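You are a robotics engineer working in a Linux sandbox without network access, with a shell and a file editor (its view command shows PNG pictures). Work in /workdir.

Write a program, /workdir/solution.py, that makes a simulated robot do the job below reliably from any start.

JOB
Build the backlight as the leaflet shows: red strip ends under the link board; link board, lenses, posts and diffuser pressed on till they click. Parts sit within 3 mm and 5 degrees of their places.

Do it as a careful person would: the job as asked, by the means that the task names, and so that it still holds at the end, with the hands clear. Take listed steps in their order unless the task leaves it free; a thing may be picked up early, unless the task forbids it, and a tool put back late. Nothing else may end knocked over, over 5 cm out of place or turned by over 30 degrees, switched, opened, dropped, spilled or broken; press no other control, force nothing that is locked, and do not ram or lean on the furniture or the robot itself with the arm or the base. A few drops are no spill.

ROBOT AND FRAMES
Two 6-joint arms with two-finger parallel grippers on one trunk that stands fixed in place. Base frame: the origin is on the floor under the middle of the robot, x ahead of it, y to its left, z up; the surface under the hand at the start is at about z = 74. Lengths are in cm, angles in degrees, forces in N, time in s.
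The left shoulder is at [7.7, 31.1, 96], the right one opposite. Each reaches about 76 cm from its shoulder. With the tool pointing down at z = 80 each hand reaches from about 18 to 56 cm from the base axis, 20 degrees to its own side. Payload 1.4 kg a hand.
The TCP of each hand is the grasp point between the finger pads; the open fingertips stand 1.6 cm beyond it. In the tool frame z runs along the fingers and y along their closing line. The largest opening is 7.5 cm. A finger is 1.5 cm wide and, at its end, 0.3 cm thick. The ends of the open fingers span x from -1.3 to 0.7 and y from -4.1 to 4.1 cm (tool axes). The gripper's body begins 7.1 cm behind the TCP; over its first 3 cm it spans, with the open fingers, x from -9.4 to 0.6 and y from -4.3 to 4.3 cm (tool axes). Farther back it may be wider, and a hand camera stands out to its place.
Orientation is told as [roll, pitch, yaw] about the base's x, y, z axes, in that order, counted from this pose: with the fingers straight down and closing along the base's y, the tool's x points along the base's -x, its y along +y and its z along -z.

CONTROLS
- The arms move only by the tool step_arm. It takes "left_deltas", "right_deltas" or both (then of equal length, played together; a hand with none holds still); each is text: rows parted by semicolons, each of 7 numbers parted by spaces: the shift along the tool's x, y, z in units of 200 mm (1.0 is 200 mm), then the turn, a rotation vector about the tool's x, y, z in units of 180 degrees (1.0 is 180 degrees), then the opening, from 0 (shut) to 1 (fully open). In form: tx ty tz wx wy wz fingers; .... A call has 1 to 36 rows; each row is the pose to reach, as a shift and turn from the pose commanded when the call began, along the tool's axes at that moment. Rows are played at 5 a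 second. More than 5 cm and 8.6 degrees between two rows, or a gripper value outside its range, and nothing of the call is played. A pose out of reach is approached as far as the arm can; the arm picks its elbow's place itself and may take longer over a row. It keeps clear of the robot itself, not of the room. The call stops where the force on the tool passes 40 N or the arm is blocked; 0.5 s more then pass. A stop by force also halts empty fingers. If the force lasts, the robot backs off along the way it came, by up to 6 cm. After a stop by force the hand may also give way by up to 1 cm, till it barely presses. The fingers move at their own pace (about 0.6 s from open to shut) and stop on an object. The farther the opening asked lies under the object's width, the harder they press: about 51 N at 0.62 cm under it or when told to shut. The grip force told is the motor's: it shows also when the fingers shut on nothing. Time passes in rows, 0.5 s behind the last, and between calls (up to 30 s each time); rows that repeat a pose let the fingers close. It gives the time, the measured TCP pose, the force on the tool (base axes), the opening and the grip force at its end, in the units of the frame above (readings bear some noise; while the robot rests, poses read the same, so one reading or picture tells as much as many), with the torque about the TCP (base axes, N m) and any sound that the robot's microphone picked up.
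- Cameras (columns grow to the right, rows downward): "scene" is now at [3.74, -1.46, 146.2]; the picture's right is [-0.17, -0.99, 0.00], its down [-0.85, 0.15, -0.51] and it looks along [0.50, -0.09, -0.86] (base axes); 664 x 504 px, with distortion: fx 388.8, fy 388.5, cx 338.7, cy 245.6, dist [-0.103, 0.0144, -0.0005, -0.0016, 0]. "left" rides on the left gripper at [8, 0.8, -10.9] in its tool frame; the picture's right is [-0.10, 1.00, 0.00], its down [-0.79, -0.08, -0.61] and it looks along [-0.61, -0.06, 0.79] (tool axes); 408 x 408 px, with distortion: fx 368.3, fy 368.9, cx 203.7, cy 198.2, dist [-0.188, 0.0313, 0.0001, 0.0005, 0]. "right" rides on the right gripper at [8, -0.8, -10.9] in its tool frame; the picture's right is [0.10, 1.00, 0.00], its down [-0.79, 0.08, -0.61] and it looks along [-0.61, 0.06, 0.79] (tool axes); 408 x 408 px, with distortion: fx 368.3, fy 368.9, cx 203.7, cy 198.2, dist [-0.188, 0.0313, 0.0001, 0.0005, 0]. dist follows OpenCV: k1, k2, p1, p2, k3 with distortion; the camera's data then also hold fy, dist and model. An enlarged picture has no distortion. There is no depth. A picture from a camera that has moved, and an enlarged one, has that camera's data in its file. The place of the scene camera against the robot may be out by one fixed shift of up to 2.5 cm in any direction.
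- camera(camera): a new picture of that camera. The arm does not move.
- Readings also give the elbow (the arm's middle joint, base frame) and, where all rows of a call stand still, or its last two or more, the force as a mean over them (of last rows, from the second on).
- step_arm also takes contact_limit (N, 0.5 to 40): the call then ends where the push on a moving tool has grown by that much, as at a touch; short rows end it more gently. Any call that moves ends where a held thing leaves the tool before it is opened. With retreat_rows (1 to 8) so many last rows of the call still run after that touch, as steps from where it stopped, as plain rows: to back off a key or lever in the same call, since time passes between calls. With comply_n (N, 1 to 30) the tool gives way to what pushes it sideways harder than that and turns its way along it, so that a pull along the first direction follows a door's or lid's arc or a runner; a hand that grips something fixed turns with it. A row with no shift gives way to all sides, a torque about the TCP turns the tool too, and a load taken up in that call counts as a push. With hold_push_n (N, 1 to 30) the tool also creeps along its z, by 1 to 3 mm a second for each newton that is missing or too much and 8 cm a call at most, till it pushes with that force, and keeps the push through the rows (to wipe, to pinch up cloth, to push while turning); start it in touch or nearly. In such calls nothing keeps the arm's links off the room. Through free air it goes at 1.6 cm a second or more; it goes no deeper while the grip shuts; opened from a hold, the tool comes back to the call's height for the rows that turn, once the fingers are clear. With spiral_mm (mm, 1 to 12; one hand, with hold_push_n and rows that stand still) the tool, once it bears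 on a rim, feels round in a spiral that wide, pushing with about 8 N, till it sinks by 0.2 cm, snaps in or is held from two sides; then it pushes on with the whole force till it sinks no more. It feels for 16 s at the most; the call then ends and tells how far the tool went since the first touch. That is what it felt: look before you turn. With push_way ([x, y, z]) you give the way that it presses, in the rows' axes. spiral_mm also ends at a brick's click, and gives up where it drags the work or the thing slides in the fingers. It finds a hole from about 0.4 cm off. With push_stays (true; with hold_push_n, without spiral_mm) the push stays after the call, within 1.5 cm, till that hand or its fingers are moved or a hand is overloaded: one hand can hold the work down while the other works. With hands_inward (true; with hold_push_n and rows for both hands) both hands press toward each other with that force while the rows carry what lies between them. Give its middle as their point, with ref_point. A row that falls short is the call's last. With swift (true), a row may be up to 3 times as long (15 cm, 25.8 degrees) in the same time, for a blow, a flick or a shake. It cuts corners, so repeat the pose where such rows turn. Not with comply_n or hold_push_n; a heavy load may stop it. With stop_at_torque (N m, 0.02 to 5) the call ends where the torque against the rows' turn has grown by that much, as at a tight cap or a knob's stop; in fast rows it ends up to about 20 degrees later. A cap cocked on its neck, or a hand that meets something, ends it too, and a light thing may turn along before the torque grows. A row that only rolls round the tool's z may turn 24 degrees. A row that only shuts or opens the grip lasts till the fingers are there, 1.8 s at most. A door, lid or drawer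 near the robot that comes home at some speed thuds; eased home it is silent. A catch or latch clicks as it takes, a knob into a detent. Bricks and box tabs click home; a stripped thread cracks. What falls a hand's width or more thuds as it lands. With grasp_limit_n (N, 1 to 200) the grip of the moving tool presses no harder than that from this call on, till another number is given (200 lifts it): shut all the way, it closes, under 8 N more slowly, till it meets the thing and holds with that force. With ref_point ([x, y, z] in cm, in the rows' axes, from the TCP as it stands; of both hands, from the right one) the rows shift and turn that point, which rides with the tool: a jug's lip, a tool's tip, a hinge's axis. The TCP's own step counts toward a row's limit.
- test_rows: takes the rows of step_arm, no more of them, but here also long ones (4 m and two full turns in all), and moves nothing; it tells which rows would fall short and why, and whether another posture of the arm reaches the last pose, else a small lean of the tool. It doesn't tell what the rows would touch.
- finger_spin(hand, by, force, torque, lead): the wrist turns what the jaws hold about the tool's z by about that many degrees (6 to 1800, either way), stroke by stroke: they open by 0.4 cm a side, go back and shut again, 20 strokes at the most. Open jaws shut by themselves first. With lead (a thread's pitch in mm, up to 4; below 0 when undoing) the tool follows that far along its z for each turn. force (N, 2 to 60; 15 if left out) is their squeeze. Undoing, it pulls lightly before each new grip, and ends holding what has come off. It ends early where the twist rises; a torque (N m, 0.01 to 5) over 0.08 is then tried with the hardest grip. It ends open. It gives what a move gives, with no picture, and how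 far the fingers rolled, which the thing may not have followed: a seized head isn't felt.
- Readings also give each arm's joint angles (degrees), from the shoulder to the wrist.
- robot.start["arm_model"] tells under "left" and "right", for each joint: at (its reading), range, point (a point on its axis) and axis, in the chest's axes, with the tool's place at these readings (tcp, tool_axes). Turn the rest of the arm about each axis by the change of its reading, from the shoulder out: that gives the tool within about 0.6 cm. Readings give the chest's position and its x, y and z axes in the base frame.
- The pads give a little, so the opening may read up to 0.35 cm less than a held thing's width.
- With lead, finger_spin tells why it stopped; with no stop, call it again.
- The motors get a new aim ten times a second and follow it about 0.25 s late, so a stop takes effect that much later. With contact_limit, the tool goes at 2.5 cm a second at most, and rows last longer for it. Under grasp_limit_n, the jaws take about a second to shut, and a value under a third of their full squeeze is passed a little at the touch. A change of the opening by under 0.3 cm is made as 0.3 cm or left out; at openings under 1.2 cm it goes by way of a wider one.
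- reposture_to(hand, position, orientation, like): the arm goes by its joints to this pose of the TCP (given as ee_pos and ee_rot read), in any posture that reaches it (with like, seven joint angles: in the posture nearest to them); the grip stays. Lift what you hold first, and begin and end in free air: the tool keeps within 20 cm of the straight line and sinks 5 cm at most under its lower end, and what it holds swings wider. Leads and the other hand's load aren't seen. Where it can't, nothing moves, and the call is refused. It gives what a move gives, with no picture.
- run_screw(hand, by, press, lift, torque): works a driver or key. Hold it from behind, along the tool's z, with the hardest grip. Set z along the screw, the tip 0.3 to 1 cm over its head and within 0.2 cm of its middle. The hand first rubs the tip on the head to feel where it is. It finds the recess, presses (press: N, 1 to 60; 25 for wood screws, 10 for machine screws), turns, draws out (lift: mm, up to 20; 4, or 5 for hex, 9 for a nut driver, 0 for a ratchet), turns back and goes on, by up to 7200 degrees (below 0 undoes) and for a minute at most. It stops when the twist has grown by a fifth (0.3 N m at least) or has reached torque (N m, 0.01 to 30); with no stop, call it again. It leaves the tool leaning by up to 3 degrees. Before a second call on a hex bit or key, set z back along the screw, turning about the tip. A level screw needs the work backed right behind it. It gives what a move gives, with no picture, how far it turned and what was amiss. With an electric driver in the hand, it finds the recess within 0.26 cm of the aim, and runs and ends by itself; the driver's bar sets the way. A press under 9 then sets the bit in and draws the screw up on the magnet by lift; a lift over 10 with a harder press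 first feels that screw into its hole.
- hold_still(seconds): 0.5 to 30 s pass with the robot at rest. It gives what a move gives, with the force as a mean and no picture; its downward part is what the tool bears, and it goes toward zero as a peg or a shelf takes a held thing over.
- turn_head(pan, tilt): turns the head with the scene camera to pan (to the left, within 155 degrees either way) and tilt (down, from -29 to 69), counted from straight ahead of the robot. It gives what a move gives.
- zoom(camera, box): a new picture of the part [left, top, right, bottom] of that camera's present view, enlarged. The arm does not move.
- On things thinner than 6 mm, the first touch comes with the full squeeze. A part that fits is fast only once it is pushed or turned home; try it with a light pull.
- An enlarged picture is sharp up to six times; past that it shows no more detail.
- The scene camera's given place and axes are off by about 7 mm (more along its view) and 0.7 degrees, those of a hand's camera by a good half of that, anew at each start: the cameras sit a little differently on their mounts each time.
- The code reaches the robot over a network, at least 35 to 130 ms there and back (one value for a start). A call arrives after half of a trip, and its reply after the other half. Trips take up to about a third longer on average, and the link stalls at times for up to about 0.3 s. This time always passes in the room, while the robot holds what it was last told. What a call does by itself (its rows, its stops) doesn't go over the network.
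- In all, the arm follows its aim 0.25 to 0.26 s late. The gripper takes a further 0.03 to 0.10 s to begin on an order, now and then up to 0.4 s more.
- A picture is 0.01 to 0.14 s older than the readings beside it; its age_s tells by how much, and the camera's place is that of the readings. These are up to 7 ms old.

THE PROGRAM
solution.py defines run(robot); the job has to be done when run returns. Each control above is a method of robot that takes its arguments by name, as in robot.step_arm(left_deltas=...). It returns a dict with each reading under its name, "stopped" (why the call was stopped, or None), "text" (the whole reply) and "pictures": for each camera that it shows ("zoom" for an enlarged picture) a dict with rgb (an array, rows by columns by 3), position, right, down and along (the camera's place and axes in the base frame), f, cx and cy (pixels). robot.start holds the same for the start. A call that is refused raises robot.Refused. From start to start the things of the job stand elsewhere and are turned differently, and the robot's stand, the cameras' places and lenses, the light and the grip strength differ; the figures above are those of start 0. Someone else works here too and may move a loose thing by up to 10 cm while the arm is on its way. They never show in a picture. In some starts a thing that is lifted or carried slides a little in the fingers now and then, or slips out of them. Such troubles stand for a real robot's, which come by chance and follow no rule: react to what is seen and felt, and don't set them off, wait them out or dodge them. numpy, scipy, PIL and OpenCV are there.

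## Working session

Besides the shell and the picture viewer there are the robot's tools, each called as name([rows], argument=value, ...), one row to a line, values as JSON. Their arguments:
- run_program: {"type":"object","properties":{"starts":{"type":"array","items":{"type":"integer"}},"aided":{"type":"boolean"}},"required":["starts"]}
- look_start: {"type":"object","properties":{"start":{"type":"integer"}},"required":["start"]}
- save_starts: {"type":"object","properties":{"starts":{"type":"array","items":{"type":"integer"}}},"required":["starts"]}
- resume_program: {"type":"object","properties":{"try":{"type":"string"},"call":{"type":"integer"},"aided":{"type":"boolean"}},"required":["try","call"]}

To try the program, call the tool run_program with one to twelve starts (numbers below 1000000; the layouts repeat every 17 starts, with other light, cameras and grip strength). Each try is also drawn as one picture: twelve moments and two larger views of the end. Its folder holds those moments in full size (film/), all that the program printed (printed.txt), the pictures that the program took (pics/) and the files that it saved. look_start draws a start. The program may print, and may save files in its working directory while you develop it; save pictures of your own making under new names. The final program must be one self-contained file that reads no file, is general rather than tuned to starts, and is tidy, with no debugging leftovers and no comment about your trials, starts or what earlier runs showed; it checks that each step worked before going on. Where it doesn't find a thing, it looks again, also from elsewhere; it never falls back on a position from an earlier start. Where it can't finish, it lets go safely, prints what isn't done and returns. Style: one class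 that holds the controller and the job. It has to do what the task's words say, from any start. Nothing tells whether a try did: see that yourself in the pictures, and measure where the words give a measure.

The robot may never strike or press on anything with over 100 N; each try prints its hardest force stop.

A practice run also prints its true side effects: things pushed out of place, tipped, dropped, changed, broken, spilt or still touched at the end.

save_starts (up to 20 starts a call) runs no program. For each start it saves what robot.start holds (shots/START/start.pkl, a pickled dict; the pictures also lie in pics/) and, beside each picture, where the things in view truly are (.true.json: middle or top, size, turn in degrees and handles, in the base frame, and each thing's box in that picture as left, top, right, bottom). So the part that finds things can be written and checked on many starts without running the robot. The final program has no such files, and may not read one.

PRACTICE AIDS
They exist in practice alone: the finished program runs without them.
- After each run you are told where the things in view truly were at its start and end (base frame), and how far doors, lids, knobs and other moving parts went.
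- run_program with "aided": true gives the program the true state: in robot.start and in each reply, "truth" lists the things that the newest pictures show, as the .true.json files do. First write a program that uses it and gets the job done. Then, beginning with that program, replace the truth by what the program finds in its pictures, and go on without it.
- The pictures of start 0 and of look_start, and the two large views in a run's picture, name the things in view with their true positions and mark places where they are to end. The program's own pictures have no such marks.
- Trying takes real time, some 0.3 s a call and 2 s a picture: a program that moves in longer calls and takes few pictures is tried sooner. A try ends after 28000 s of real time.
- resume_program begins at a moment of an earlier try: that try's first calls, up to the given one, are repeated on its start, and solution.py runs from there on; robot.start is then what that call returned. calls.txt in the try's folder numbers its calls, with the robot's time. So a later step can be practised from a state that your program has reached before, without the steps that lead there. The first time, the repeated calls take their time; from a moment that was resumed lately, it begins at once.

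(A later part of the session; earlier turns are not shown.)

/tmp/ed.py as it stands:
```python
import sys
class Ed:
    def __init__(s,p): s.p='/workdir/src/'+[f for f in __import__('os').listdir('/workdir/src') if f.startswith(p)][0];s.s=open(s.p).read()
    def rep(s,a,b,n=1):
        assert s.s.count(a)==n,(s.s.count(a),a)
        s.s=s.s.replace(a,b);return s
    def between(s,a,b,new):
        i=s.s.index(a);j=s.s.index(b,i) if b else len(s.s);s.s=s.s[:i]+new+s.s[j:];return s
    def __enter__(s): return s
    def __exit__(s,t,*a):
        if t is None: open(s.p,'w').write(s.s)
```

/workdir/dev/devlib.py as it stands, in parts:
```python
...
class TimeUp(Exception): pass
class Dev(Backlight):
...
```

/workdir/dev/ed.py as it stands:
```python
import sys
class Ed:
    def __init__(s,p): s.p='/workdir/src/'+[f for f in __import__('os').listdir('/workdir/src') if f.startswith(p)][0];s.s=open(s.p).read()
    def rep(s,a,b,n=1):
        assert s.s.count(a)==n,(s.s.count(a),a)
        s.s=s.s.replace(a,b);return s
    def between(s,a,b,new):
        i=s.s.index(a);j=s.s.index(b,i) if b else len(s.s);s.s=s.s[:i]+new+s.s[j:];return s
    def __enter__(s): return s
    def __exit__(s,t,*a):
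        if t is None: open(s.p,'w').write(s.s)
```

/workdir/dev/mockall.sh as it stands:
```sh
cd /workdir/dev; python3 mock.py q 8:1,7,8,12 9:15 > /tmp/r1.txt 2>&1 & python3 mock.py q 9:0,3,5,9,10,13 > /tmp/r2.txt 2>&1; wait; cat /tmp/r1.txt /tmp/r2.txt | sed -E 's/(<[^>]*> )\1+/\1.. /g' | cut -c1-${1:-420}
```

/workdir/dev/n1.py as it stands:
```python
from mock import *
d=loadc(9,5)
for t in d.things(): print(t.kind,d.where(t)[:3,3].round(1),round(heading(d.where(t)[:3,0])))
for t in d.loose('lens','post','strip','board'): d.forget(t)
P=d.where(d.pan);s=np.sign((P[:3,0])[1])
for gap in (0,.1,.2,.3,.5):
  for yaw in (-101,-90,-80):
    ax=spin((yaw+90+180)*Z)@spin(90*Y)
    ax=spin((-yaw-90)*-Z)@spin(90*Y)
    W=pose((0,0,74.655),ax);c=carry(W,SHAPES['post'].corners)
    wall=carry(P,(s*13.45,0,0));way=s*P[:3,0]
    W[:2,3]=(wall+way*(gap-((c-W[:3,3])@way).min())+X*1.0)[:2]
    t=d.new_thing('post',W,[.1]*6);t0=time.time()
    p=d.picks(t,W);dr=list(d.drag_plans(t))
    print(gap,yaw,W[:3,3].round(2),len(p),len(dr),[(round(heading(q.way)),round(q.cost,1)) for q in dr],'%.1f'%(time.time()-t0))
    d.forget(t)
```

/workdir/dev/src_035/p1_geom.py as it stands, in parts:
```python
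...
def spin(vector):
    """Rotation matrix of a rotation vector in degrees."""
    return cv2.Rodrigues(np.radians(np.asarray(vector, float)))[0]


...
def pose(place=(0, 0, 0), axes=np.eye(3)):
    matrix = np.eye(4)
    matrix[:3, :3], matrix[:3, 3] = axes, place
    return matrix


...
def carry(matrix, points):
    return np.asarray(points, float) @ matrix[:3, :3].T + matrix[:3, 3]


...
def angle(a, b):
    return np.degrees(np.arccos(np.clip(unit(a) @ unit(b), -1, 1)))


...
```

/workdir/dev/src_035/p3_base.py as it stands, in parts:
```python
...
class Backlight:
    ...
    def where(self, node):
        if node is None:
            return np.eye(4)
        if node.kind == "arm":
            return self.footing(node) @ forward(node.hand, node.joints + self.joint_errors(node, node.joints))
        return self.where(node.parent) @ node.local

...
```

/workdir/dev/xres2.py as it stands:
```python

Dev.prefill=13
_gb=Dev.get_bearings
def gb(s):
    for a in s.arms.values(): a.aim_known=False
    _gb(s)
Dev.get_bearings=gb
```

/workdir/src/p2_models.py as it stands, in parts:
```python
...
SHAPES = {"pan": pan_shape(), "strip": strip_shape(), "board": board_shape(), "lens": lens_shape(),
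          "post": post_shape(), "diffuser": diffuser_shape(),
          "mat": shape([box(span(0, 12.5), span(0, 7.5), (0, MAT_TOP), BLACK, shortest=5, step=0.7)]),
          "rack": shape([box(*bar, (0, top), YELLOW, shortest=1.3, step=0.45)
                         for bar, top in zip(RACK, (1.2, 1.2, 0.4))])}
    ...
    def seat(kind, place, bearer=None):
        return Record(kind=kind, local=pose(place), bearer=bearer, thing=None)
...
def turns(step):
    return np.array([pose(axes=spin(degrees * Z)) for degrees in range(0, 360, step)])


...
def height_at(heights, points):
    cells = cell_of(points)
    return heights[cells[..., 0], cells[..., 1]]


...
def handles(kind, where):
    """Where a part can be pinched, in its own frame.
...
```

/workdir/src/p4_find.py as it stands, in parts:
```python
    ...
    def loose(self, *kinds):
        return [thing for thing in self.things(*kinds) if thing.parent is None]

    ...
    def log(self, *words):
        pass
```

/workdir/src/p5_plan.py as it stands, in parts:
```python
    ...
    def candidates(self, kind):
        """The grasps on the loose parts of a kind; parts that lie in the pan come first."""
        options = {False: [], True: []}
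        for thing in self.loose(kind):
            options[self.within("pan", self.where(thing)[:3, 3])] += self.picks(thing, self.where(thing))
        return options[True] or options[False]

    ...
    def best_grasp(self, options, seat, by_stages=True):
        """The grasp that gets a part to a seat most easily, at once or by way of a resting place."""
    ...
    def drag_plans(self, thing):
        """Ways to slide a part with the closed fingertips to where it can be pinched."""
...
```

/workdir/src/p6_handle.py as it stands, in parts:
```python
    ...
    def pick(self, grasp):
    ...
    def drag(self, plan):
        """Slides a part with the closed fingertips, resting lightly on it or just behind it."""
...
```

View /workdir/runs/035_start124/film.png

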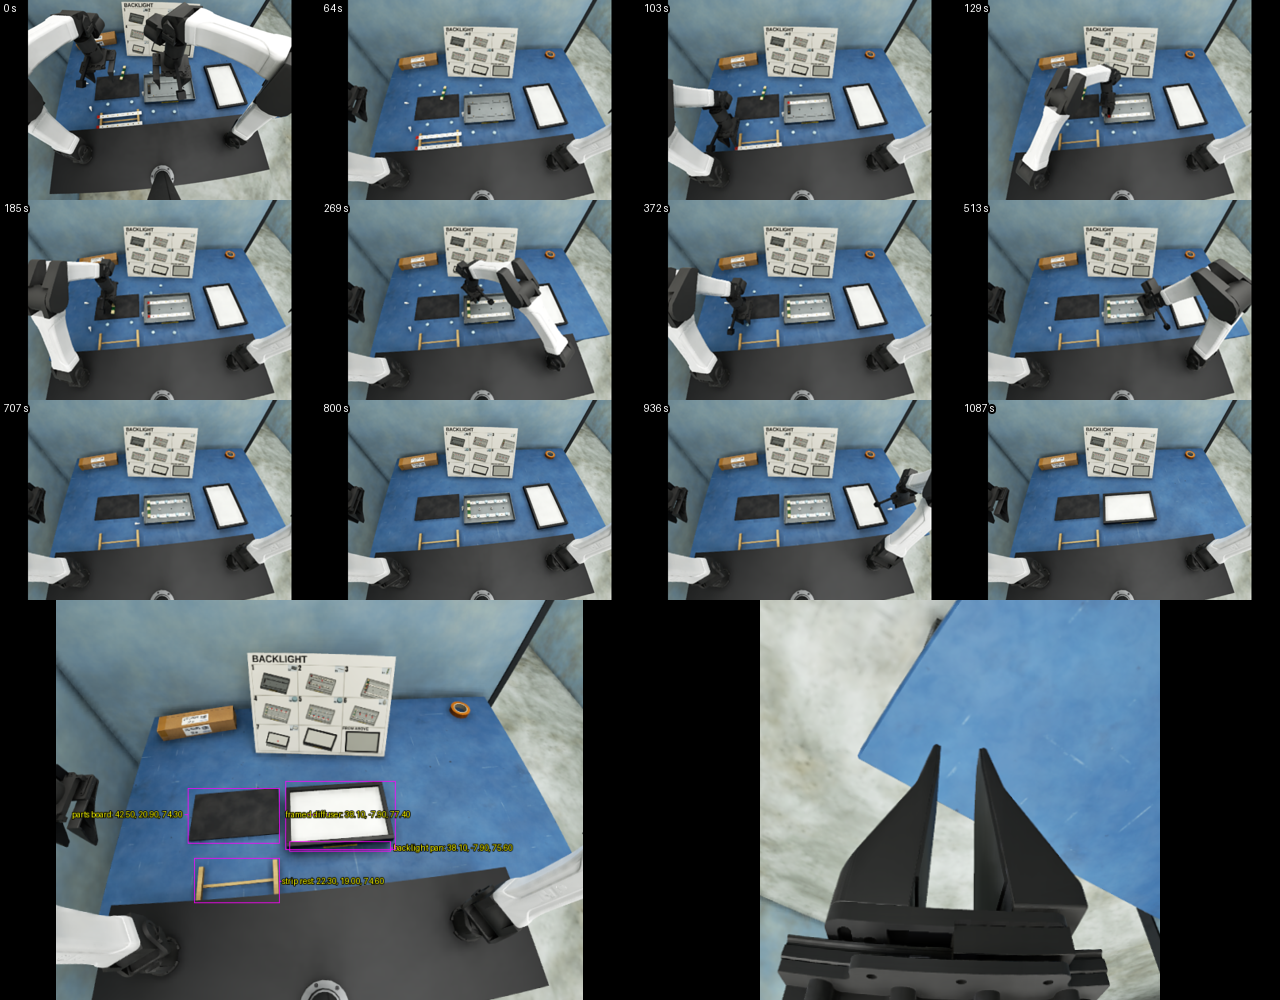

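```bash
cd /workdir/dev; export PYTHONPATH=$PYTHONPATH:.; grep -n "grasp = self.best_grasp(self.candidates" -A12 ../src/p7_job.py; python3 - <<'EOF'
from ed import Ed
with Ed('p7') as e:
    e.between('        grasp = self.best_grasp(self.candidates(seat.kind), seat)\n','        for thing in self.loose(seat.kind)[:1]:','''        grasp = self.best_grasp(self.candidates(seat.kind), seat)
        if not grasp or (grasp.cost > 9 and len(self.setbacks) % 3 == 2):    # a cramped grasp may keep failing
            plans = [plan for thing in ([grasp.thing] if grasp else self.loose(seat.kind))
                     for plan in self.drag_plans(thing)]
            if plans:
                return self.drag(min(plans, key=lambda plan: plan.cost))
        if grasp:
            return self.pick(grasp)
''')
EOF
cat > xres3.py <<'EOF'

_adv=Dev.advance
def adv(s,seat):
    if not hasattr(s,'forced'): s.forced=1;s.setbacks+=[pose(),pose()]
    return _adv(s,seat)
Dev.advance=adv
_pick=Dev.pick
def pk(s,g):
    _pick(s,g);raise TimeUp()
Dev.pick=pk
EOF
bash mk.sh xres2.py xres3.py
```

```text
52:        grasp = self.best_grasp(self.candidates(seat.kind), seat)
53-        if grasp:
54-            self.log("pick", seat.kind, grasp.arm.hand, self.where(grasp.thing)[:3, 3], grasp.effort, grasp.total, grasp.width,
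55-                     grasp.hold[:3, 3], angle((self.where(grasp.thing) @ grasp.hold)[:3, 2], -Z), grasp.thin)
56-            return self.pick(grasp)
57-        plans = [plan for thing in self.loose(seat.kind) for plan in self.drag_plans(thing)]
58-        if plans:
59-            return self.drag(min(plans, key=lambda plan: plan.cost))
60-        for thing in self.loose(seat.kind)[:1]:
61-            self.peer(self.where(thing)[:3, 3], next(self.rolls), thing)
62-        raise RuntimeError(f"no {seat.kind} can be reached")
63-
64-    def persist(self, what, done, step, *arguments):
```

resume_program(try="034_start124", call=540, aided=true)

```text
start 124: the program ran to its end; ended at 942 s after 83 calls; force stops 0; side effects: bl post1 is still touched; picture: runs/036_start124/film.png
truly, at the start (base frame, cm): backlight pan middle [38.2, -7.8, 75.6], turned -91.0 degrees; light strip middle [19.6, 19.0, 75.6], turned -89.0 degrees; light strip middle [25.0, 19.1, 75.6], turned -89.0 degrees; link board middle [51.0, 17.7, 75.0], turned 80.0 degrees; frosted lens middle [53.0, 23.6, 74.5], turned -76.0 degrees; frosted lens middle [25.5, 1.6, 74.5], turned -151.0 degrees; frosted lens middle [54.7, -5.1, 74.5], turned -29.0 degrees; frosted lens middle [24.3, -9.3, 74.5], turned 10.0 degrees; frosted lens middle [49.8, 1.3, 74.5], turned 169.0 degrees; frosted lens middle [32.0, 25.7, 74.5], turned -161.0 degrees; frosted lens middle [32.0, 12.8, 74.5], turned 8.0 degrees; frosted lens middle [58.8, 33.2, 74.5], turned 128.0 degrees; support post middle [30.0, 34.8, 74.6], turned 22.0 degrees; support post middle [36.1, 6.5, 74.6], turned -88.0 degrees; support post middle [46.3, 39.3, 74.6], turned 77.0 degrees; framed diffuser middle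 [37.6, -40.7, 75.0], turned -177.0 degrees
truly, at the end (base frame, cm): backlight pan middle [38.1, -7.8, 75.6], turned -91.0 degrees; light strip middle [33.9, -7.7, 75.4], turned -91.0 degrees; light strip middle [42.3, -7.9, 75.4], turned -91.0 degrees; link board middle [38.3, 3.0, 76.3], turned 89.0 degrees; frosted lens middle [33.9, -6.9, 75.8], turned -107.0 degrees; frosted lens middle [42.4, -7.1, 75.8], turned -152.0 degrees; frosted lens middle [33.7, -17.3, 75.8], turned -15.0 degrees; frosted lens middle [42.5, -1.9, 75.8], turned -22.0 degrees; frosted lens middle [42.1, -17.5, 75.8], turned 153.0 degrees; frosted lens middle [34.1, -1.7, 75.8], turned 152.0 degrees; frosted lens middle [42.2, -12.3, 75.8], turned -23.0 degrees; frosted lens middle [33.8, -12.1, 75.8], turned 51.0 degrees; support post middle [38.2, -2.8, 75.8], turned -33.0 degrees; support post middle [40.6, 6.3, 79.5], turned -90.0 degrees; support post middle [38.1, -9.6, 75.8], turned -136.0 degrees; framed diffuser middle [37.6, -40.7, 75.0], turned -177.0 degrees
filled 13 t 941.6
```

```bash
cd /workdir; grep -v "guess\|blot\|peak" runs/036_start124/dev.txt | cut -c1-170 | head -70; ls runs/036_start124/pics | tr '\n' ' '
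```

```text
7 802 SURVEY moved True {}
15 828    obs False board 14 [38.60 3.11 75.82] 0.50 41 s0
30 853 SURVEY moved False {}
30 853 ==== SEAT 13 post
30 853 DRAG post left [41.88 6.55 74.59] [1.00 0.00 0.00] 5.43
45 877 SURVEY moved False {}
47 884 NOTE the post needs another grasp
51 896 NOTE the post needs another grasp
53 900 DRAG post left [42.68 6.61 74.67] [-1.00 0.00 0.00] 15.53
68 924 SURVEY moved False {}
75 938 at grasp [0.12 0.01 0.05 -0.20 -0.08 1.00]
76 938   target err [-0.06 -0.00 -0.01] tilt 90/90
77 940 width 2.61 [0.04 -0.13 -0.07 -0.31 0.25 -1.34]
79 942 hold ((0.98 60 1) (1.00 59 1)) [-0.00 0.01 -0.08 -0.62 0.25 -0.55]
79 942   true err [-0.05 -0.06 -0.06] tilt 90/90
79 942 TIME UP
592_scene.json 592_scene.png 593_left.json 593_left.png 594_right.json 594_right.png 596_zoom.json 596_zoom.png 597_zoom.json 597_zoom.png 598_zoom.json 598_zoom.png 599_zoom.json 599_zoom.png 600_zoom.json 600_zoom.png 601_zoom.json 601_zoom.png 605_left.json 605_left.png 607_left.json 607_left.png 609_left.json 609_left.png 613_right.json 613_right.png 616_right.json 616_right.png 618_right.json 618_right.png 620_zoom.json 620_zoom.png 621_zoom.json 621_zoom.png 622_zoom.json 622_zoom.png 623_zoom.json 623_zoom.png 624_zoom.json 624_zoom.png 625_zoom.json 625_zoom.png 627_left.json 627_left.png 629_zoom.json 629_zoom.png 635_zoom.json 635_zoom.png 636_zoom.json 636_zoom.png 637_zoom.json 637_zoom.png 638_zoom.json 638_zoom.png 639_zoom.json 639_zoom.png 640_zoom.json 640_zoom.png 642_left.json 642_left.png 647_left.json 647_left.png 651_left.json 651_left.png 653_zoom.json 653_zoom.png 659_zoom.json 659_zoom.png 660_zoom.json 660_zoom.png 661_zoom.json 661_zoom.png 662_zoom.json 662_zoom.png 663_zoom.json 663_zoom.png 664_zoom.json 664_zoom.png 666_left.json 666_left.png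 668_zoom.json 668_zoom.png 670_zoom.json 670_zoom.png 672_zoom.json 672_zoom.png 675_zoom.json 675_zoom.png 
```

```bash
cd /workdir/runs/036_start124/pics; python3 -c "
import cv2,numpy as np
ims=[cv2.imread(f) for f in ['627_left.png','629_zoom.png','642_left.png','647_left.png','651_left.png','653_zoom.png','666_left.png','672_zoom.png']]
ims=[cv2.resize(i,(440,440),interpolation=cv2.INTER_CUBIC) for i in ims]
cv2.imwrite('/tmp/a.png',np.vstack([np.hstack(ims[:4]),np.hstack(ims[4:])]))"
```

```text
(no output)
```

View /tmp/a.png

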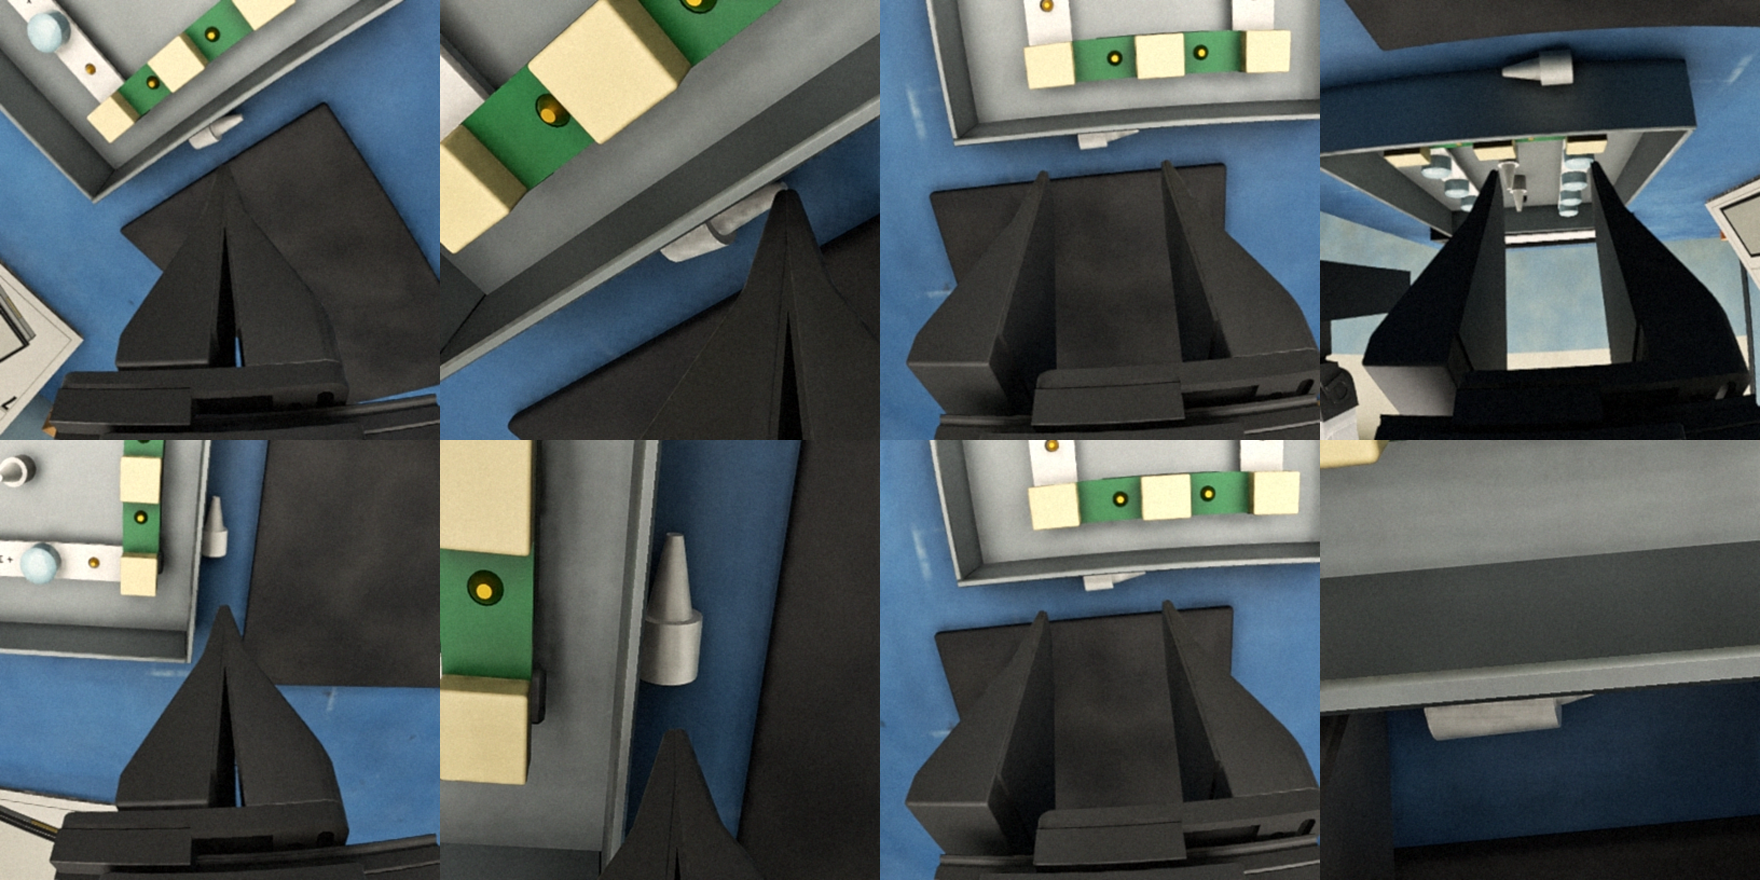

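```bash
cd /workdir/dev; export PYTHONPATH=$PYTHONPATH:.; python3 - <<'EOF'
from ed import Ed
with Ed('p2') as e:
    e.rep(''' if kind == "post" or not off]''',']')
with Ed('p7') as e:
    e.rep('''        if grasp:
            return self.pick(grasp)
''','''        if grasp:
            self.log("pick", seat.kind, grasp.arm.hand, self.where(grasp.thing)[:3, 3], grasp.effort, grasp.total, grasp.width,
                     grasp.hold[:3, 3], angle((self.where(grasp.thing) @ grasp.hold)[:3, 2], -Z), grasp.thin)
            return self.pick(grasp)
''')
EOF
cat /tmp/r1.txt /tmp/r2.txt > /tmp/r_old.txt; (bash mockall.sh 600 > /tmp/r_new.txt 2>&1); echo OLD; cut -c1-500 /tmp/r_old.txt; echo NEW; cat /tmp/r_new.txt
```

```text
Still running in the background as job /tmp/bash_jobs.1000/299f2908727e (pid 8846).
```

```bash
cat /tmp/bash_jobs.1000/299f2908727e/stdout /tmp/bash_jobs.1000/299f2908727e/stderr
```

```text
OLD
1 cpu 24 t 656 calls 309 pics 178 sL1 | sL9 | bR12 v0@0.0 bR1 | lL0 | lL0 | lR1 | lR1 | lL1 | lL1 | lL2 | lL2 | pL2 v0@0.0 pR0 | pL4 v0@0.0 pR1 | pL5 v0@0.0 pR1 | dR1 | <the backlight is built> 4 ['tall left [60.68 21.04 81.78]']
7 cpu 195 t 766 calls 374 pics 213 sR4 | sL8 v0@0.6 sL3t | bL1 | lR1 | lR0 | lL0 v0@0.0 lR0 | lL0 v0@0.0 lR0 | lL1 | lL1 | lL2 | lL5 v0@0.0 lR0 | pL5 v0@0.0 pR1 | pR0 v1@0.0 pR3 v0@0.0 pR0 | pL6 v1@0.0 pL4 v0@0.0 pR0 | dR2 | <the backlight is built> 1 ['tall left [63.84 11.74 81.67]']
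8 cpu 169 t 843 calls 410 pics 225 sL1 v0@0.0 sR2t | sL8 v0@0.0 sR5t | bL1 v0@0.0 bR1 | lR0 | lR1 | lR7 | lL0 v0@0.0 lR1 | lL0 v0@0.0 lR0 | lL0 v0@0.0 lR0 | lL0 v0@0.0 lR0 | lL1 v0@0.0 lR1 | pL5 v0@0.0 pR0 | pR6 v0@0.0 pR0 | pL5 v0@0.0 pR1 | dR1 | <the backlight is built> 1 ['tall right [ 43.4  -29.72  82.85]']
12 cpu 40 t 776 calls 357 pics 209 sL2 | sL5 | bL3 | lL1 | lL1 | lR1 | lL2 | lL2 | lL3 | DRAG lL5 v0@0.0 lR0 | DRAG lL5 v0@0.0 lR0 | pL6 v0@0.0 pL0 | pL5 v0@0.0 pR0 | pL1 v1@0.0 pR4 v0@0.0 pR0 | dR0 | <the backlight is built> 0 []
15 cpu 40 t 670 calls 326 pics 186 sR2 | sR2 | bL5 v0@0.0 bR0 | lR0 | lR0 | lR1 | lR2 | lR2 | lL0 v0@0.0 lR0 | lL2 | lL2 | pL3 v0@0.0 pR0 | pL5 v0@0.0 pR0 | pL1 v0@0.0 pR0 | dR4 | <the backlight is built> 4 ['tall right [ 50.14 -43.82  83.81]']
0 cpu 106 t 739 calls 348 pics 200 sL3 | sL5 | DRAG bL9 v0@0.0 bR1 | lR0 | lL1 | lR4 | lR3 | lL2 | lL2 | lL0 v0@0.0 lR0 | lL6 v0@0.0 lR0 | pR5 v0@0.0 pR0 | pL4 v0@0.0 pR0 | pL3 v0@0.0 pR0 | dR1 | <the backlight is built> 0 []
3 cpu 164 t 732 calls 352 pics 200 sR2 | sR10 | bR4 | lR2 | lR3 | lL0 v0@0.0 lR0 | lL0 v0@0.0 lR0 | lL1 | lL1 | lL1 | lL2 | pL2 v0@0.0 pR0 | pL0 v1@0.0 pR3 v0@0.0 pR0 | pL1 v1@0.0 pR3 v0@0.0 pR0 | dR1 | <the backlight is built> 0 []
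5 cpu 38 t 623 calls 314 pics 186 sL2 | sL9 | bL1 | lR0 | lR0 | lR1 | lR1 | lL0 | lL0 | lR2 | lL1 | pL5 v0@0.0 pL0 | pL0 v1@0.0 pL4 v0@0.0 pR1 | pR12 v1@0.0 pR3 v0@0.0 pR0 | dR0 | <the backlight is built> 1 ['tall right [54.28 -8.22 80.03]']
9 cpu 53 t 768 calls 368 pics 214 sR1 | sL2t v0@1.2 sR1 | bR1 | lR0 | lR2 | lR1 | lR1 | lL2 | lL0 v0@0.0 lR0 | lR3 | lL4 v0@0.0 lR0 | pL5 v0@0.0 pR0 | pR2 v1@0.0 pR2 v0@0.0 pR0 | DRAG pL11 v1@0.0 pR3 v0@0.0 pR0 | dR1 | <the backlight is built> 0 []
10 cpu 92 t 864 calls 405 pics 228 sL3 | sL1 v0@0.0 sR2t | bL2 v0@0.0 bR1 | lR0 | lL1 | lR2 | lL0 v0@0.0 lR0 | lL2 | lL0 v0@0.0 lR0 | lR6 | DRAG lL7 v0@0.0 lR0 | pR3 v0@0.0 pR0 | pL8 v0@0.0 pR0 | DRAG pL10 v1@0.0 pL4 v0@0.0 pR0 | dR1 | <the backlight is built> 0 []
13 cpu 57 t 779 calls 367 pics 216 sR1 | sR1 | bR1 | lR0 | lR1 | lR3 | lL1 | lR4 | lL1 v0@0.0 lR0 | lL3 v0@0.0 lR0 | lL4 | pL4 v0@0.0 pR0 | DRAG pR3 v1@0.0 pR2 v0@0.0 pR0 | DRAG pR10 v1@0.0 pR3 v0@-0.0 pR0 | dR0 | <the backlight is built> 1 ['tall right [ 47.7  -37.25  83.04]']
NEW
1 cpu 27 t 656 calls 309 pics 178 sL1 | sL9 | bR12 v0@0.0 bR1 | lL0 | lL0 | lR1 | lR1 | lL1 | lL1 | lL2 | lL2 | pL2 v0@0.0 pR0 | pL4 v0@0.0 pR1 | pL5 v0@0.0 pR1 | dR1 | <the backlight is built> 4 ['tall left [60.68 21.04 81.78]']
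7 cpu 234 t 766 calls 374 pics 213 sR4 | sL8 v0@0.6 sL3t | bL1 | lR1 | lR0 | lL0 v0@0.0 lR0 | lL0 v0@0.0 lR0 | lL1 | lL1 | lL2 | lL5 v0@0.0 lR0 | pL5 v0@0.0 pR1 | pR0 v1@0.0 pR3 v0@0.0 pR0 | pL6 v1@0.0 pL4 v0@0.0 pR0 | dR2 | <the backlight is built> 1 ['tall left [63.84 11.74 81.67]']
8 cpu 202 t 843 calls 410 pics 225 sL1 v0@0.0 sR2t | sL8 v0@0.0 sR5t | bL1 v0@0.0 bR1 | lR0 | lR1 | lR7 | lL0 v0@0.0 lR1 | lL0 v0@0.0 lR0 | lL0 v0@0.0 lR0 | lL0 v0@0.0 lR0 | lL1 v0@0.0 lR1 | pL5 v0@0.0 pR0 | pR6 v0@0.0 pR0 | pL5 v0@0.0 pR1 | dR1 | <the backlight is built> 1 ['tall right [ 43.4  -29.72  82.85]']
12 cpu 64 t 776 calls 357 pics 209 sL2 | sL5 | bL3 | lL1 | lL1 | lR1 | lL2 | lL2 | lL3 | DRAG lL5 v0@0.0 lR0 | DRAG lL5 v0@0.0 lR0 | pL6 v0@0.0 pL0 | pL5 v0@0.0 pR0 | pL1 v1@0.0 pR4 v0@0.0 pR0 | dR0 | <the backlight is built> 0 []
15 cpu 57 t 670 calls 326 pics 186 sR2 | sR2 | bL5 v0@0.0 bR0 | lR0 | lR0 | lR1 | lR2 | lR2 | lL0 v0@0.0 lR0 | lL2 | lL2 | pL3 v0@0.0 pR0 | pL5 v0@0.0 pR0 | pL1 v0@0.0 pR0 | dR4 | <the backlight is built> 4 ['tall right [ 50.14 -43.82  83.81]']
0 cpu 105 t 739 calls 348 pics 200 sL3 | sL5 | DRAG bL9 v0@0.0 bR1 | lR0 | lL1 | lR4 | lR3 | lL2 | lL2 | lL0 v0@0.0 lR0 | lL6 v0@0.0 lR0 | pR5 v0@0.0 pR0 | pL4 v0@0.0 pR0 | pL3 v0@0.0 pR0 | dR1 | <the backlight is built> 0 []
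3 cpu 175 t 732 calls 352 pics 200 sR2 | sR10 | bR4 | lR2 | lR3 | lL0 v0@0.0 lR0 | lL0 v0@0.0 lR0 | lL1 | lL1 | lL1 | lL2 | pL2 v0@0.0 pR0 | pL0 v1@0.0 pR3 v0@0.0 pR0 | pL1 v1@0.0 pR3 v0@0.0 pR0 | dR1 | <the backlight is built> 0 []
5 cpu 57 t 623 calls 314 pics 186 sL2 | sL9 | bL1 | lR0 | lR0 | lR1 | lR1 | lL0 | lL0 | lR2 | lL1 | pL5 v0@0.0 pL0 | pL0 v1@0.0 pL4 v0@0.0 pR1 | pR10 v1@0.0 pR3 v0@0.0 pR0 | dR0 | <the backlight is built> 1 ['tall right [54.28 -8.22 80.03]']
9 cpu 70 t 774 calls 370 pics 214 sR1 | sL2t v0@1.2 sR1 | bR1 | lR0 | lR2 | lR1 | lR1 | lL2 | lL0 v0@0.0 lR0 | lR3 | lL4 v0@0.0 lR0 | pL5 v0@0.0 pR0 | pR2 v1@0.0 pR2 v0@0.0 pR0 | DRAG pL12 v1@0.0 pR3 v0@0.0 pR0 | dR1 | <the backlight is built> 0 []
10 cpu 109 t 857 calls 402 pics 220 sL3 | sL1 v0@0.0 sR2t | bL2 v0@0.0 bR1 | lR0 | lL1 | lR2 | lL0 v0@0.0 lR0 | lL2 | lL0 v0@0.0 lR0 | lR6 | DRAG lL6 v0@0.0 lR0 | pR3 v0@0.0 pR0 | pL8 v0@0.0 pR0 | pL19 v1@0.0 pL3 v0@0.0 pR0 | dR1 | <the backlight is built> 0 []
13 cpu 77 t 760 calls 360 pics 208 sR1 | sR1 | bR1 | lR0 | lR1 | lR3 | lL1 | lR4 | lL1 v0@0.0 lR0 | lL3 v0@0.0 lR0 | lL4 | pL4 v0@0.0 pR0 | pR15 v1@0.0 pR5 v0@0.0 pR0 | DRAG pR10 v1@0.0 pR3 v0@0.0 pR0 | dR0 | <the backlight is built> 1 ['tall right [ 47.7  -37.25  83.04]']
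```

```bash
cd /workdir/dev; export PYTHONPATH=$PYTHONPATH:.; python3 - <<'EOF'
from ed import Ed
with Ed('p2') as e:
    e.rep('''def handles(kind, where):
    """Where a part can be pinched, in its own frame.
''','''def handles(kind, where, walled):
    """Where a part can be pinched, in its own frame; beside a wall also off its middle and askew.
''')
    e.between('        lengthwise = [(whole / 2 * Z','    if kind == "strip":\n        return ([((x, 0, -0.37)','''        awkward = itertools.product((0, -0.35, 0.35), (0, -12, 12)) if walled else [(0, 0)]
        return [(height / 2 * Z - (radius - 0.17) * up, level, up, 2 * radius, 0.18, 0),
                *((whole / 2 * Z - (radius - 0.17) * side + off * level, spin(skew * side) @ Z, side, whole, 0.1,
                   5 + 12 * abs(off) + abs(skew) / 3) for off, skew in awkward)]
''')
    e.rep('''    for point, line, up, width, slack, cost in handles(kind, where):
''','''    middle = carry(where, SHAPES[kind].middle)
    walled = height_at(heights, middle + 1.8 * turns(15)[:, :3, 0]).max() > middle[2] + 0.4
    for point, line, up, width, slack, cost in handles(kind, where, walled):
''')
EOF
(python3 n2.py post > /tmp/n2.txt 2>&1 &  python3 mock.py q 9:9,10,13 > /tmp/m.txt 2>&1; wait); cat /tmp/n2.txt; cut -c1-420 /tmp/m.txt; python3 n1.py | tail -15
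```

```text
9 5 post panin [37.2  1.8 75.1] in pan frame [-12.4  -2.    1.1] 0
9 3 post panin [ 53.2 -11.8  75.1] in pan frame [-8.6  6.7  1.1] 0
9 10 post panin [ 28.  -14.7  75.1] in pan frame [-12.3   6.1   1.1] 0
('post', 'diffin') [8, 1, 0]
('post', 'diffuser') [17, 10, 0]
('post', 'mat') [19, 0, 0]
('post', 'pan') [35, 21, 0]
('post', 'panin') [7, 6, 3]
('post', 'rack') [17, 0, 0]
tmax 3.835649251937866
9 cpu 95 t 774 calls 370 pics 214 sR1 | sL2t v0@1.2 sR1 | bR1 | lR0 | lR2 | lR1 | lR1 | lL2 | lL0 v0@0.0 lR0 | lR3 | lL4 v0@0.0 lR0 | pL5 v0@0.0 pR0 | pR2 v1@0.0 pR2 v0@0.0 pR0 | DRAG pL12 v1@0.0 pR3 v0@0.0 pR0 | dR1 | <the backlight is built> 0 []
10 cpu 106 t 865 calls 405 pics 228 sL3 | sL1 v0@0.0 sR2t | bL2 v0@0.0 bR1 | lR0 | lL1 | lR2 | lL0 v0@0.0 lR0 | lL2 | lL0 v0@0.0 lR0 | lR6 | DRAG lL6 v0@0.0 lR0 | pR3 v0@0.0 pR0 | pL8 v0@0.0 pR0 | DRAG pL9 v1@0.0 pL4 v0@0.0 pR0 | dR1 | <the backlight is built> 0 []
13 cpu 63 t 793 calls 371 pics 216 sR1 | sR1 | bR1 | lR0 | lR1 | lR3 | lL1 | lR4 | lL1 v0@0.0 lR0 | lL3 v0@0.0 lR0 | lL4 | pL4 v0@0.0 pR0 | DRAG pR4 v1@0.0 pR2 v0@0.0 pR0 | DRAG pR10 v1@0.0 pR3 v0@0.0 pR0 | dR0 | <the backlight is built> 1 ['tall right [ 47.7  -37.25  83.04]']
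0 -101 [39.22  3.93 74.66] 7 26 [(0, np.float64(2.2)), (0, np.float64(0.1)), (15, np.float64(14.8)), (15, np.float64(17.0)), (30, np.float64(20.1)), (30, np.float64(21.2)), (45, np.float64(23.0)), (45, np.float64(18.3)), (60, np.float64(20.5)), (60, np.float64(20.0)), (75, np.float64(21.5)), (75, np.float64(21.0)), (90, np.float64(22.4)), (90, np.float64(21.9)), (105, np.float64(21.6)), (105, np.float64(21.0)), (120, np.float64(26.2)), (120, np.float64(20.9)), (135, np.float64(25.1)), (135, np.float64(20.0)), (150, np.float64(20.4)), (150, np.float64(25.0)), (165, np.float64(24.3)), (165, np.float64(11.0)), (180, np.float64(14.7)), (180, np.float64(25.8))] 2.0
0 -90 [39.21  3.75 74.66] 12 26 [(0, np.float64(6.1)), (0, np.float64(4.1)), (15, np.float64(13.4)), (15, np.float64(17.0)), (30, np.float64(18.5)), (30, np.float64(20.8)), (45, np.float64(22.6)), (45, np.float64(18.2)), (60, np.float64(22.2)), (60, np.float64(18.2)), (75, np.float64(22.3)), (75, np.float64(18.2)), (90, np.float64(18.7)), (90, np.float64(18.1)), (105, np.float64(18.4)), (105, np.float64(18.1)), (120, np.float64(18.7)), (120, np.float64(18.0)), (135, np.float64(18.4)), (135, np.float64(19.0)), (150, np.float64(18.3)), (150, np.float64(21.6)), (165, np.float64(17.7)), (165, np.float64(11.2)), (180, np.float64(6.0)), (180, np.float64(11.7))] 2.0
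0 -80 [39.21  3.74 74.66] 19 26 [(0, np.float64(6.4)), (0, np.float64(5.5)), (15, np.float64(14.0)), (15, np.float64(14.1)), (30, np.float64(37.5)), (30, np.float64(33.4)), (45, np.float64(19.7)), (45, np.float64(19.6)), (60, np.float64(25.0)), (60, np.float64(24.6)), (75, np.float64(25.4)), (75, np.float64(24.9)), (90, np.float64(26.1)), (90, np.float64(25.6)), (105, np.float64(27.5)), (105, np.float64(25.6)), (120, np.float64(24.6)), (120, np.float64(26.2)), (135, np.float64(21.5)), (135, np.float64(22.1)), (150, np.float64(39.1)), (150, np.float64(33.2)), (165, np.float64(16.2)), (165, np.float64(12.7)), (180, np.float64(7.8)), (180, np.float64(6.7))] 1.9
0.1 -101 [39.22  4.03 74.66] 10 26 [(0, np.float64(1.2)), (0, np.float64(0.1)), (15, np.float64(14.3)), (15, np.float64(9.8)), (30, np.float64(19.7)), (30, np.float64(21.7)), (45, np.float64(18.4)), (45, np.float64(18.3)), (60, np.float64(24.4)), (60, np.float64(19.6)), (75, np.float64(29.8)), (75, np.float64(25.0)), (90, np.float64(30.8)), (90, np.float64(26.0)), (105, np.float64(25.6)), (105, np.float64(25.0)), (120, np.float64(24.8)), (120, np.float64(20.0)), (135, np.float64(20.6)), (135, np.float64(20.3)), (150, np.float64(21.4)), (150, np.float64(23.8)), (165, np.float64(14.0)), (165, np.float64(8.5)), (180, np.float64(14.1)), (180, np.float64(7.9))] 1.9
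0.1 -90 [39.22  3.85 74.66] 18 26 [(0, np.float64(5.1)), (0, np.float64(4.0)), (15, np.float64(10.2)), (15, np.float64(8.8)), (30, np.float64(18.1)), (30, np.float64(20.1)), (45, np.float64(24.3)), (45, np.float64(18.2)), (60, np.float64(18.6)), (60, np.float64(18.2)), (75, np.float64(19.1)), (75, np.float64(18.6)), (90, np.float64(18.6)), (90, np.float64(18.6)), (105, np.float64(23.2)), (105, np.float64(18.6)), (120, np.float64(18.4)), (120, np.float64(18.0)), (135, np.float64(18.6)), (135, np.float64(19.6)), (165, np.float64(12.7)), (165, np.float64(8.6)), (180, np.float64(5.3)), (180, np.float64(4.0)), (-15, np.float64(30.3)), (-15, np.float64(30.4))] 2.0
0.1 -80 [39.22  3.84 74.66] 26 26 [(0, np.float64(5.9)), (0, np.float64(5.1)), (15, np.float64(29.9)), (15, np.float64(27.7)), (30, np.float64(33.5)), (30, np.float64(28.6)), (45, np.float64(21.6)), (45, np.float64(22.1)), (60, np.float64(30.4)), (60, np.float64(25.6)), (75, np.float64(27.0)), (75, np.float64(26.5)), (105, np.float64(27.4)), (105, np.float64(28.1)), (120, np.float64(25.2)), (120, np.float64(27.0)), (135, np.float64(35.3)), (135, np.float64(31.8)), (150, np.float64(36.2)), (150, np.float64(32.5)), (165, np.float64(14.0)), (165, np.float64(13.8)), (180, np.float64(7.6)), (180, np.float64(6.5)), (-15, np.float64(29.4)), (-15, np.float64(29.9))] 1.9
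0.2 -101 [39.23  4.13 74.66] 13 27 [(0, np.float64(0.9)), (0, np.float64(0.0)), (15, np.float64(31.3)), (15, np.float64(27.9)), (30, np.float64(37.6)), (30, np.float64(33.5)), (45, np.float64(20.1)), (45, np.float64(21.6)), (60, np.float64(26.7)), (60, np.float64(21.9)), (75, np.float64(26.1)), (75, np.float64(26.0)), (105, np.float64(26.4)), (105, np.float64(26.0)), (120, np.float64(22.6)), (120, np.float64(21.9)), (135, np.float64(25.5)), (135, np.float64(22.5)), (150, np.float64(33.7)), (165, np.float64(10.8)), (165, np.float64(9.1)), (180, np.float64(9.3)), (180, np.float64(8.0)), (-165, np.float64(34.2)), (-165, np.float64(39.7)), (-15, np.float64(34.3)), (-15, np.float64(34.4))] 2.0
0.2 -90 [39.22  3.95 74.66] 23 28 [(0, np.float64(2.9)), (0, np.float64(2.0)), (15, np.float64(7.3)), (15, np.float64(9.3)), (30, np.float64(36.0)), (30, np.float64(29.5)), (45, np.float64(18.2)), (45, np.float64(19.2)), (60, np.float64(23.0)), (60, np.float64(18.3)), (75, np.float64(19.1)), (75, np.float64(18.6)), (90, np.float64(18.8)), (90, np.float64(18.7)), (105, np.float64(20.2)), (105, np.float64(18.6)), (120, np.float64(20.1)), (120, np.float64(18.0)), (135, np.float64(17.7)), (135, np.float64(19.6)), (150, np.float64(42.6)), (150, np.float64(31.9)), (165, np.float64(9.5)), (165, np.float64(6.1)), (180, np.float64(4.0)), (180, np.float64(3.1)), (-15, np.float64(30.5)), (-15, np.float64(30.6))] 2.0
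0.2 -80 [39.22  3.94 74.66] 28 22 [(0, np.float64(5.9)), (0, np.float64(5.1)), (15, np.float64(24.6)), (15, np.float64(21.7)), (30, np.float64(33.2)), (30, np.float64(29.4)), (45, np.float64(22.2)), (45, np.float64(23.3)), (60, np.float64(30.4)), (60, np.float64(25.6)), (120, np.float64(28.2)), (120, np.float64(32.2)), (135, np.float64(36.3)), (135, np.float64(33.3)), (150, np.float64(33.1)), (150, np.float64(30.6)), (165, np.float64(15.4)), (165, np.float64(10.6)), (180, np.float64(3.7)), (180, np.float64(2.7)), (-15, np.float64(28.4)), (-15, np.float64(28.6))] 1.6
0.3 -101 [39.23  4.23 74.66] 21 24 [(0, np.float64(0.9)), (0, np.float64(0.0)), (15, np.float64(28.3)), (15, np.float64(25.8)), (30, np.float64(33.2)), (30, np.float64(28.2)), (45, np.float64(19.5)), (45, np.float64(20.4)), (60, np.float64(26.1)), (60, np.float64(26.0)), (120, np.float64(26.4)), (120, np.float64(26.0)), (135, np.float64(19.8)), (135, np.float64(21.6)), (150, np.float64(41.9)), (150, np.float64(34.1)), (165, np.float64(7.6)), (165, np.float64(6.0)), (180, np.float64(8.4)), (180, np.float64(6.9)), (-165, np.float64(35.0)), (-165, np.float64(36.5)), (-15, np.float64(29.6)), (-15, np.float64(30.0))] 1.8
0.3 -90 [39.23  4.05 74.66] 27 30 [(0, np.float64(2.9)), (0, np.float64(2.0)), (15, np.float64(8.2)), (15, np.float64(11.6)), (30, np.float64(33.0)), (30, np.float64(28.1)), (45, np.float64(18.8)), (45, np.float64(19.8)), (60, np.float64(23.0)), (60, np.float64(18.3)), (75, np.float64(24.9)), (75, np.float64(18.7)), (90, np.float64(19.8)), (90, np.float64(21.4)), (105, np.float64(19.6)), (105, np.float64(20.3)), (120, np.float64(19.4)), (120, np.float64(19.2)), (135, np.float64(18.4)), (135, np.float64(21.1)), (150, np.float64(34.1)), (150, np.float64(29.3)), (165, np.float64(6.9)), (165, np.float64(6.7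)), (180, np.float64(0.6)), (180, np.float64(-0.4)), (-165, np.float64(28.5)), (-165, np.float64(29.5)), (-15, np.float64(25.4)), (-15, np.float64(25.8))] 2.1
0.3 -80 [39.22  4.04 74.66] 32 20 [(0, np.float64(5.7)), (0, np.float64(5.1)), (15, np.float64(23.1)), (15, np.float64(21.3)), (30, np.float64(31.3)), (30, np.float64(27.7)), (45, np.float64(25.6)), (45, np.float64(27.0)), (135, np.float64(40.2)), (135, np.float64(37.4)), (150, np.float64(32.1)), (150, np.float64(28.6)), (165, np.float64(23.2)), (165, np.float64(20.1)), (180, np.float64(3.6)), (180, np.float64(2.7)), (-165, np.float64(26.3)), (-165, np.float64(26.8)), (-15, np.float64(28.3)), (-15, np.float64(28.8))] 1.5
0.5 -101 [39.24  4.43 74.66] 28 24 [(0, np.float64(-0.2)), (0, np.float64(-0.8)), (15, np.float64(22.4)), (15, np.float64(20.5)), (30, np.float64(31.7)), (30, np.float64(28.1)), (45, np.float64(26.3)), (45, np.float64(27.1)), (135, np.float64(25.3)), (135, np.float64(28.3)), (150, np.float64(35.6)), (150, np.float64(32.2)), (165, np.float64(23.5)), (165, np.float64(25.1)), (180, np.float64(4.2)), (180, np.float64(3.3)), (-165, np.float64(28.4)), (-165, np.float64(30.5)), (-150, np.float64(34.5)), (-150, np.float64(40.1)), (-30, np.float64(35.7)), (-30, np.float64(35.7)), (-15, np.float64(28.3)), (-15, np.float64(28.4))] 1.8
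0.5 -90 [39.23  4.25 74.66] 41 28 [(0, np.float64(0.6)), (0, np.float64(1.0)), (15, np.float64(20.8)), (15, np.float64(19.0)), (30, np.float64(29.8)), (30, np.float64(26.3)), (45, np.float64(18.2)), (45, np.float64(20.3)), (60, np.float64(19.8)), (60, np.float64(20.8)), (120, np.float64(19.4)), (120, np.float64(21.1)), (135, np.float64(33.4)), (135, np.float64(29.7)), (150, np.float64(30.9)), (150, np.float64(29.3)), (165, np.float64(5.1)), (165, np.float64(0.1)), (180, np.float64(-0.4)), (180, np.float64(-1.3)), (-165, np.float64(24.7)), (-165, np.float64(25.2)), (-150, np.float64(30.8)), (-150, np.float64(35.7)), (-30, np.float64(30.1)), (-30, np.float64(30.2)), (-15, np.float64(24.2)), (-15, np.float64(24.4))] 2.0
0.5 -80 [39.23  4.24 74.66] 42 24 [(0, np.float64(1.4)), (0, np.float64(1.6)), (15, np.float64(20.0)), (15, np.float64(18.5)), (30, np.float64(31.0)), (30, np.float64(29.1)), (45, np.float64(41.3)), (45, np.float64(38.0)), (135, np.float64(38.1)), (135, np.float64(35.7)), (150, np.float64(31.0)), (150, np.float64(27.6)), (165, np.float64(23.0)), (165, np.float64(21.0)), (180, np.float64(0.9)), (180, np.float64(1.0)), (-165, np.float64(24.6)), (-165, np.float64(24.9)), (-150, np.float64(28.9)), (-150, np.float64(33.9)), (-30, np.float64(29.7)), (-30, np.float64(29.8)), (-15, np.float64(24.4)), (-15, np.float64(24.4))] 1.8
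```

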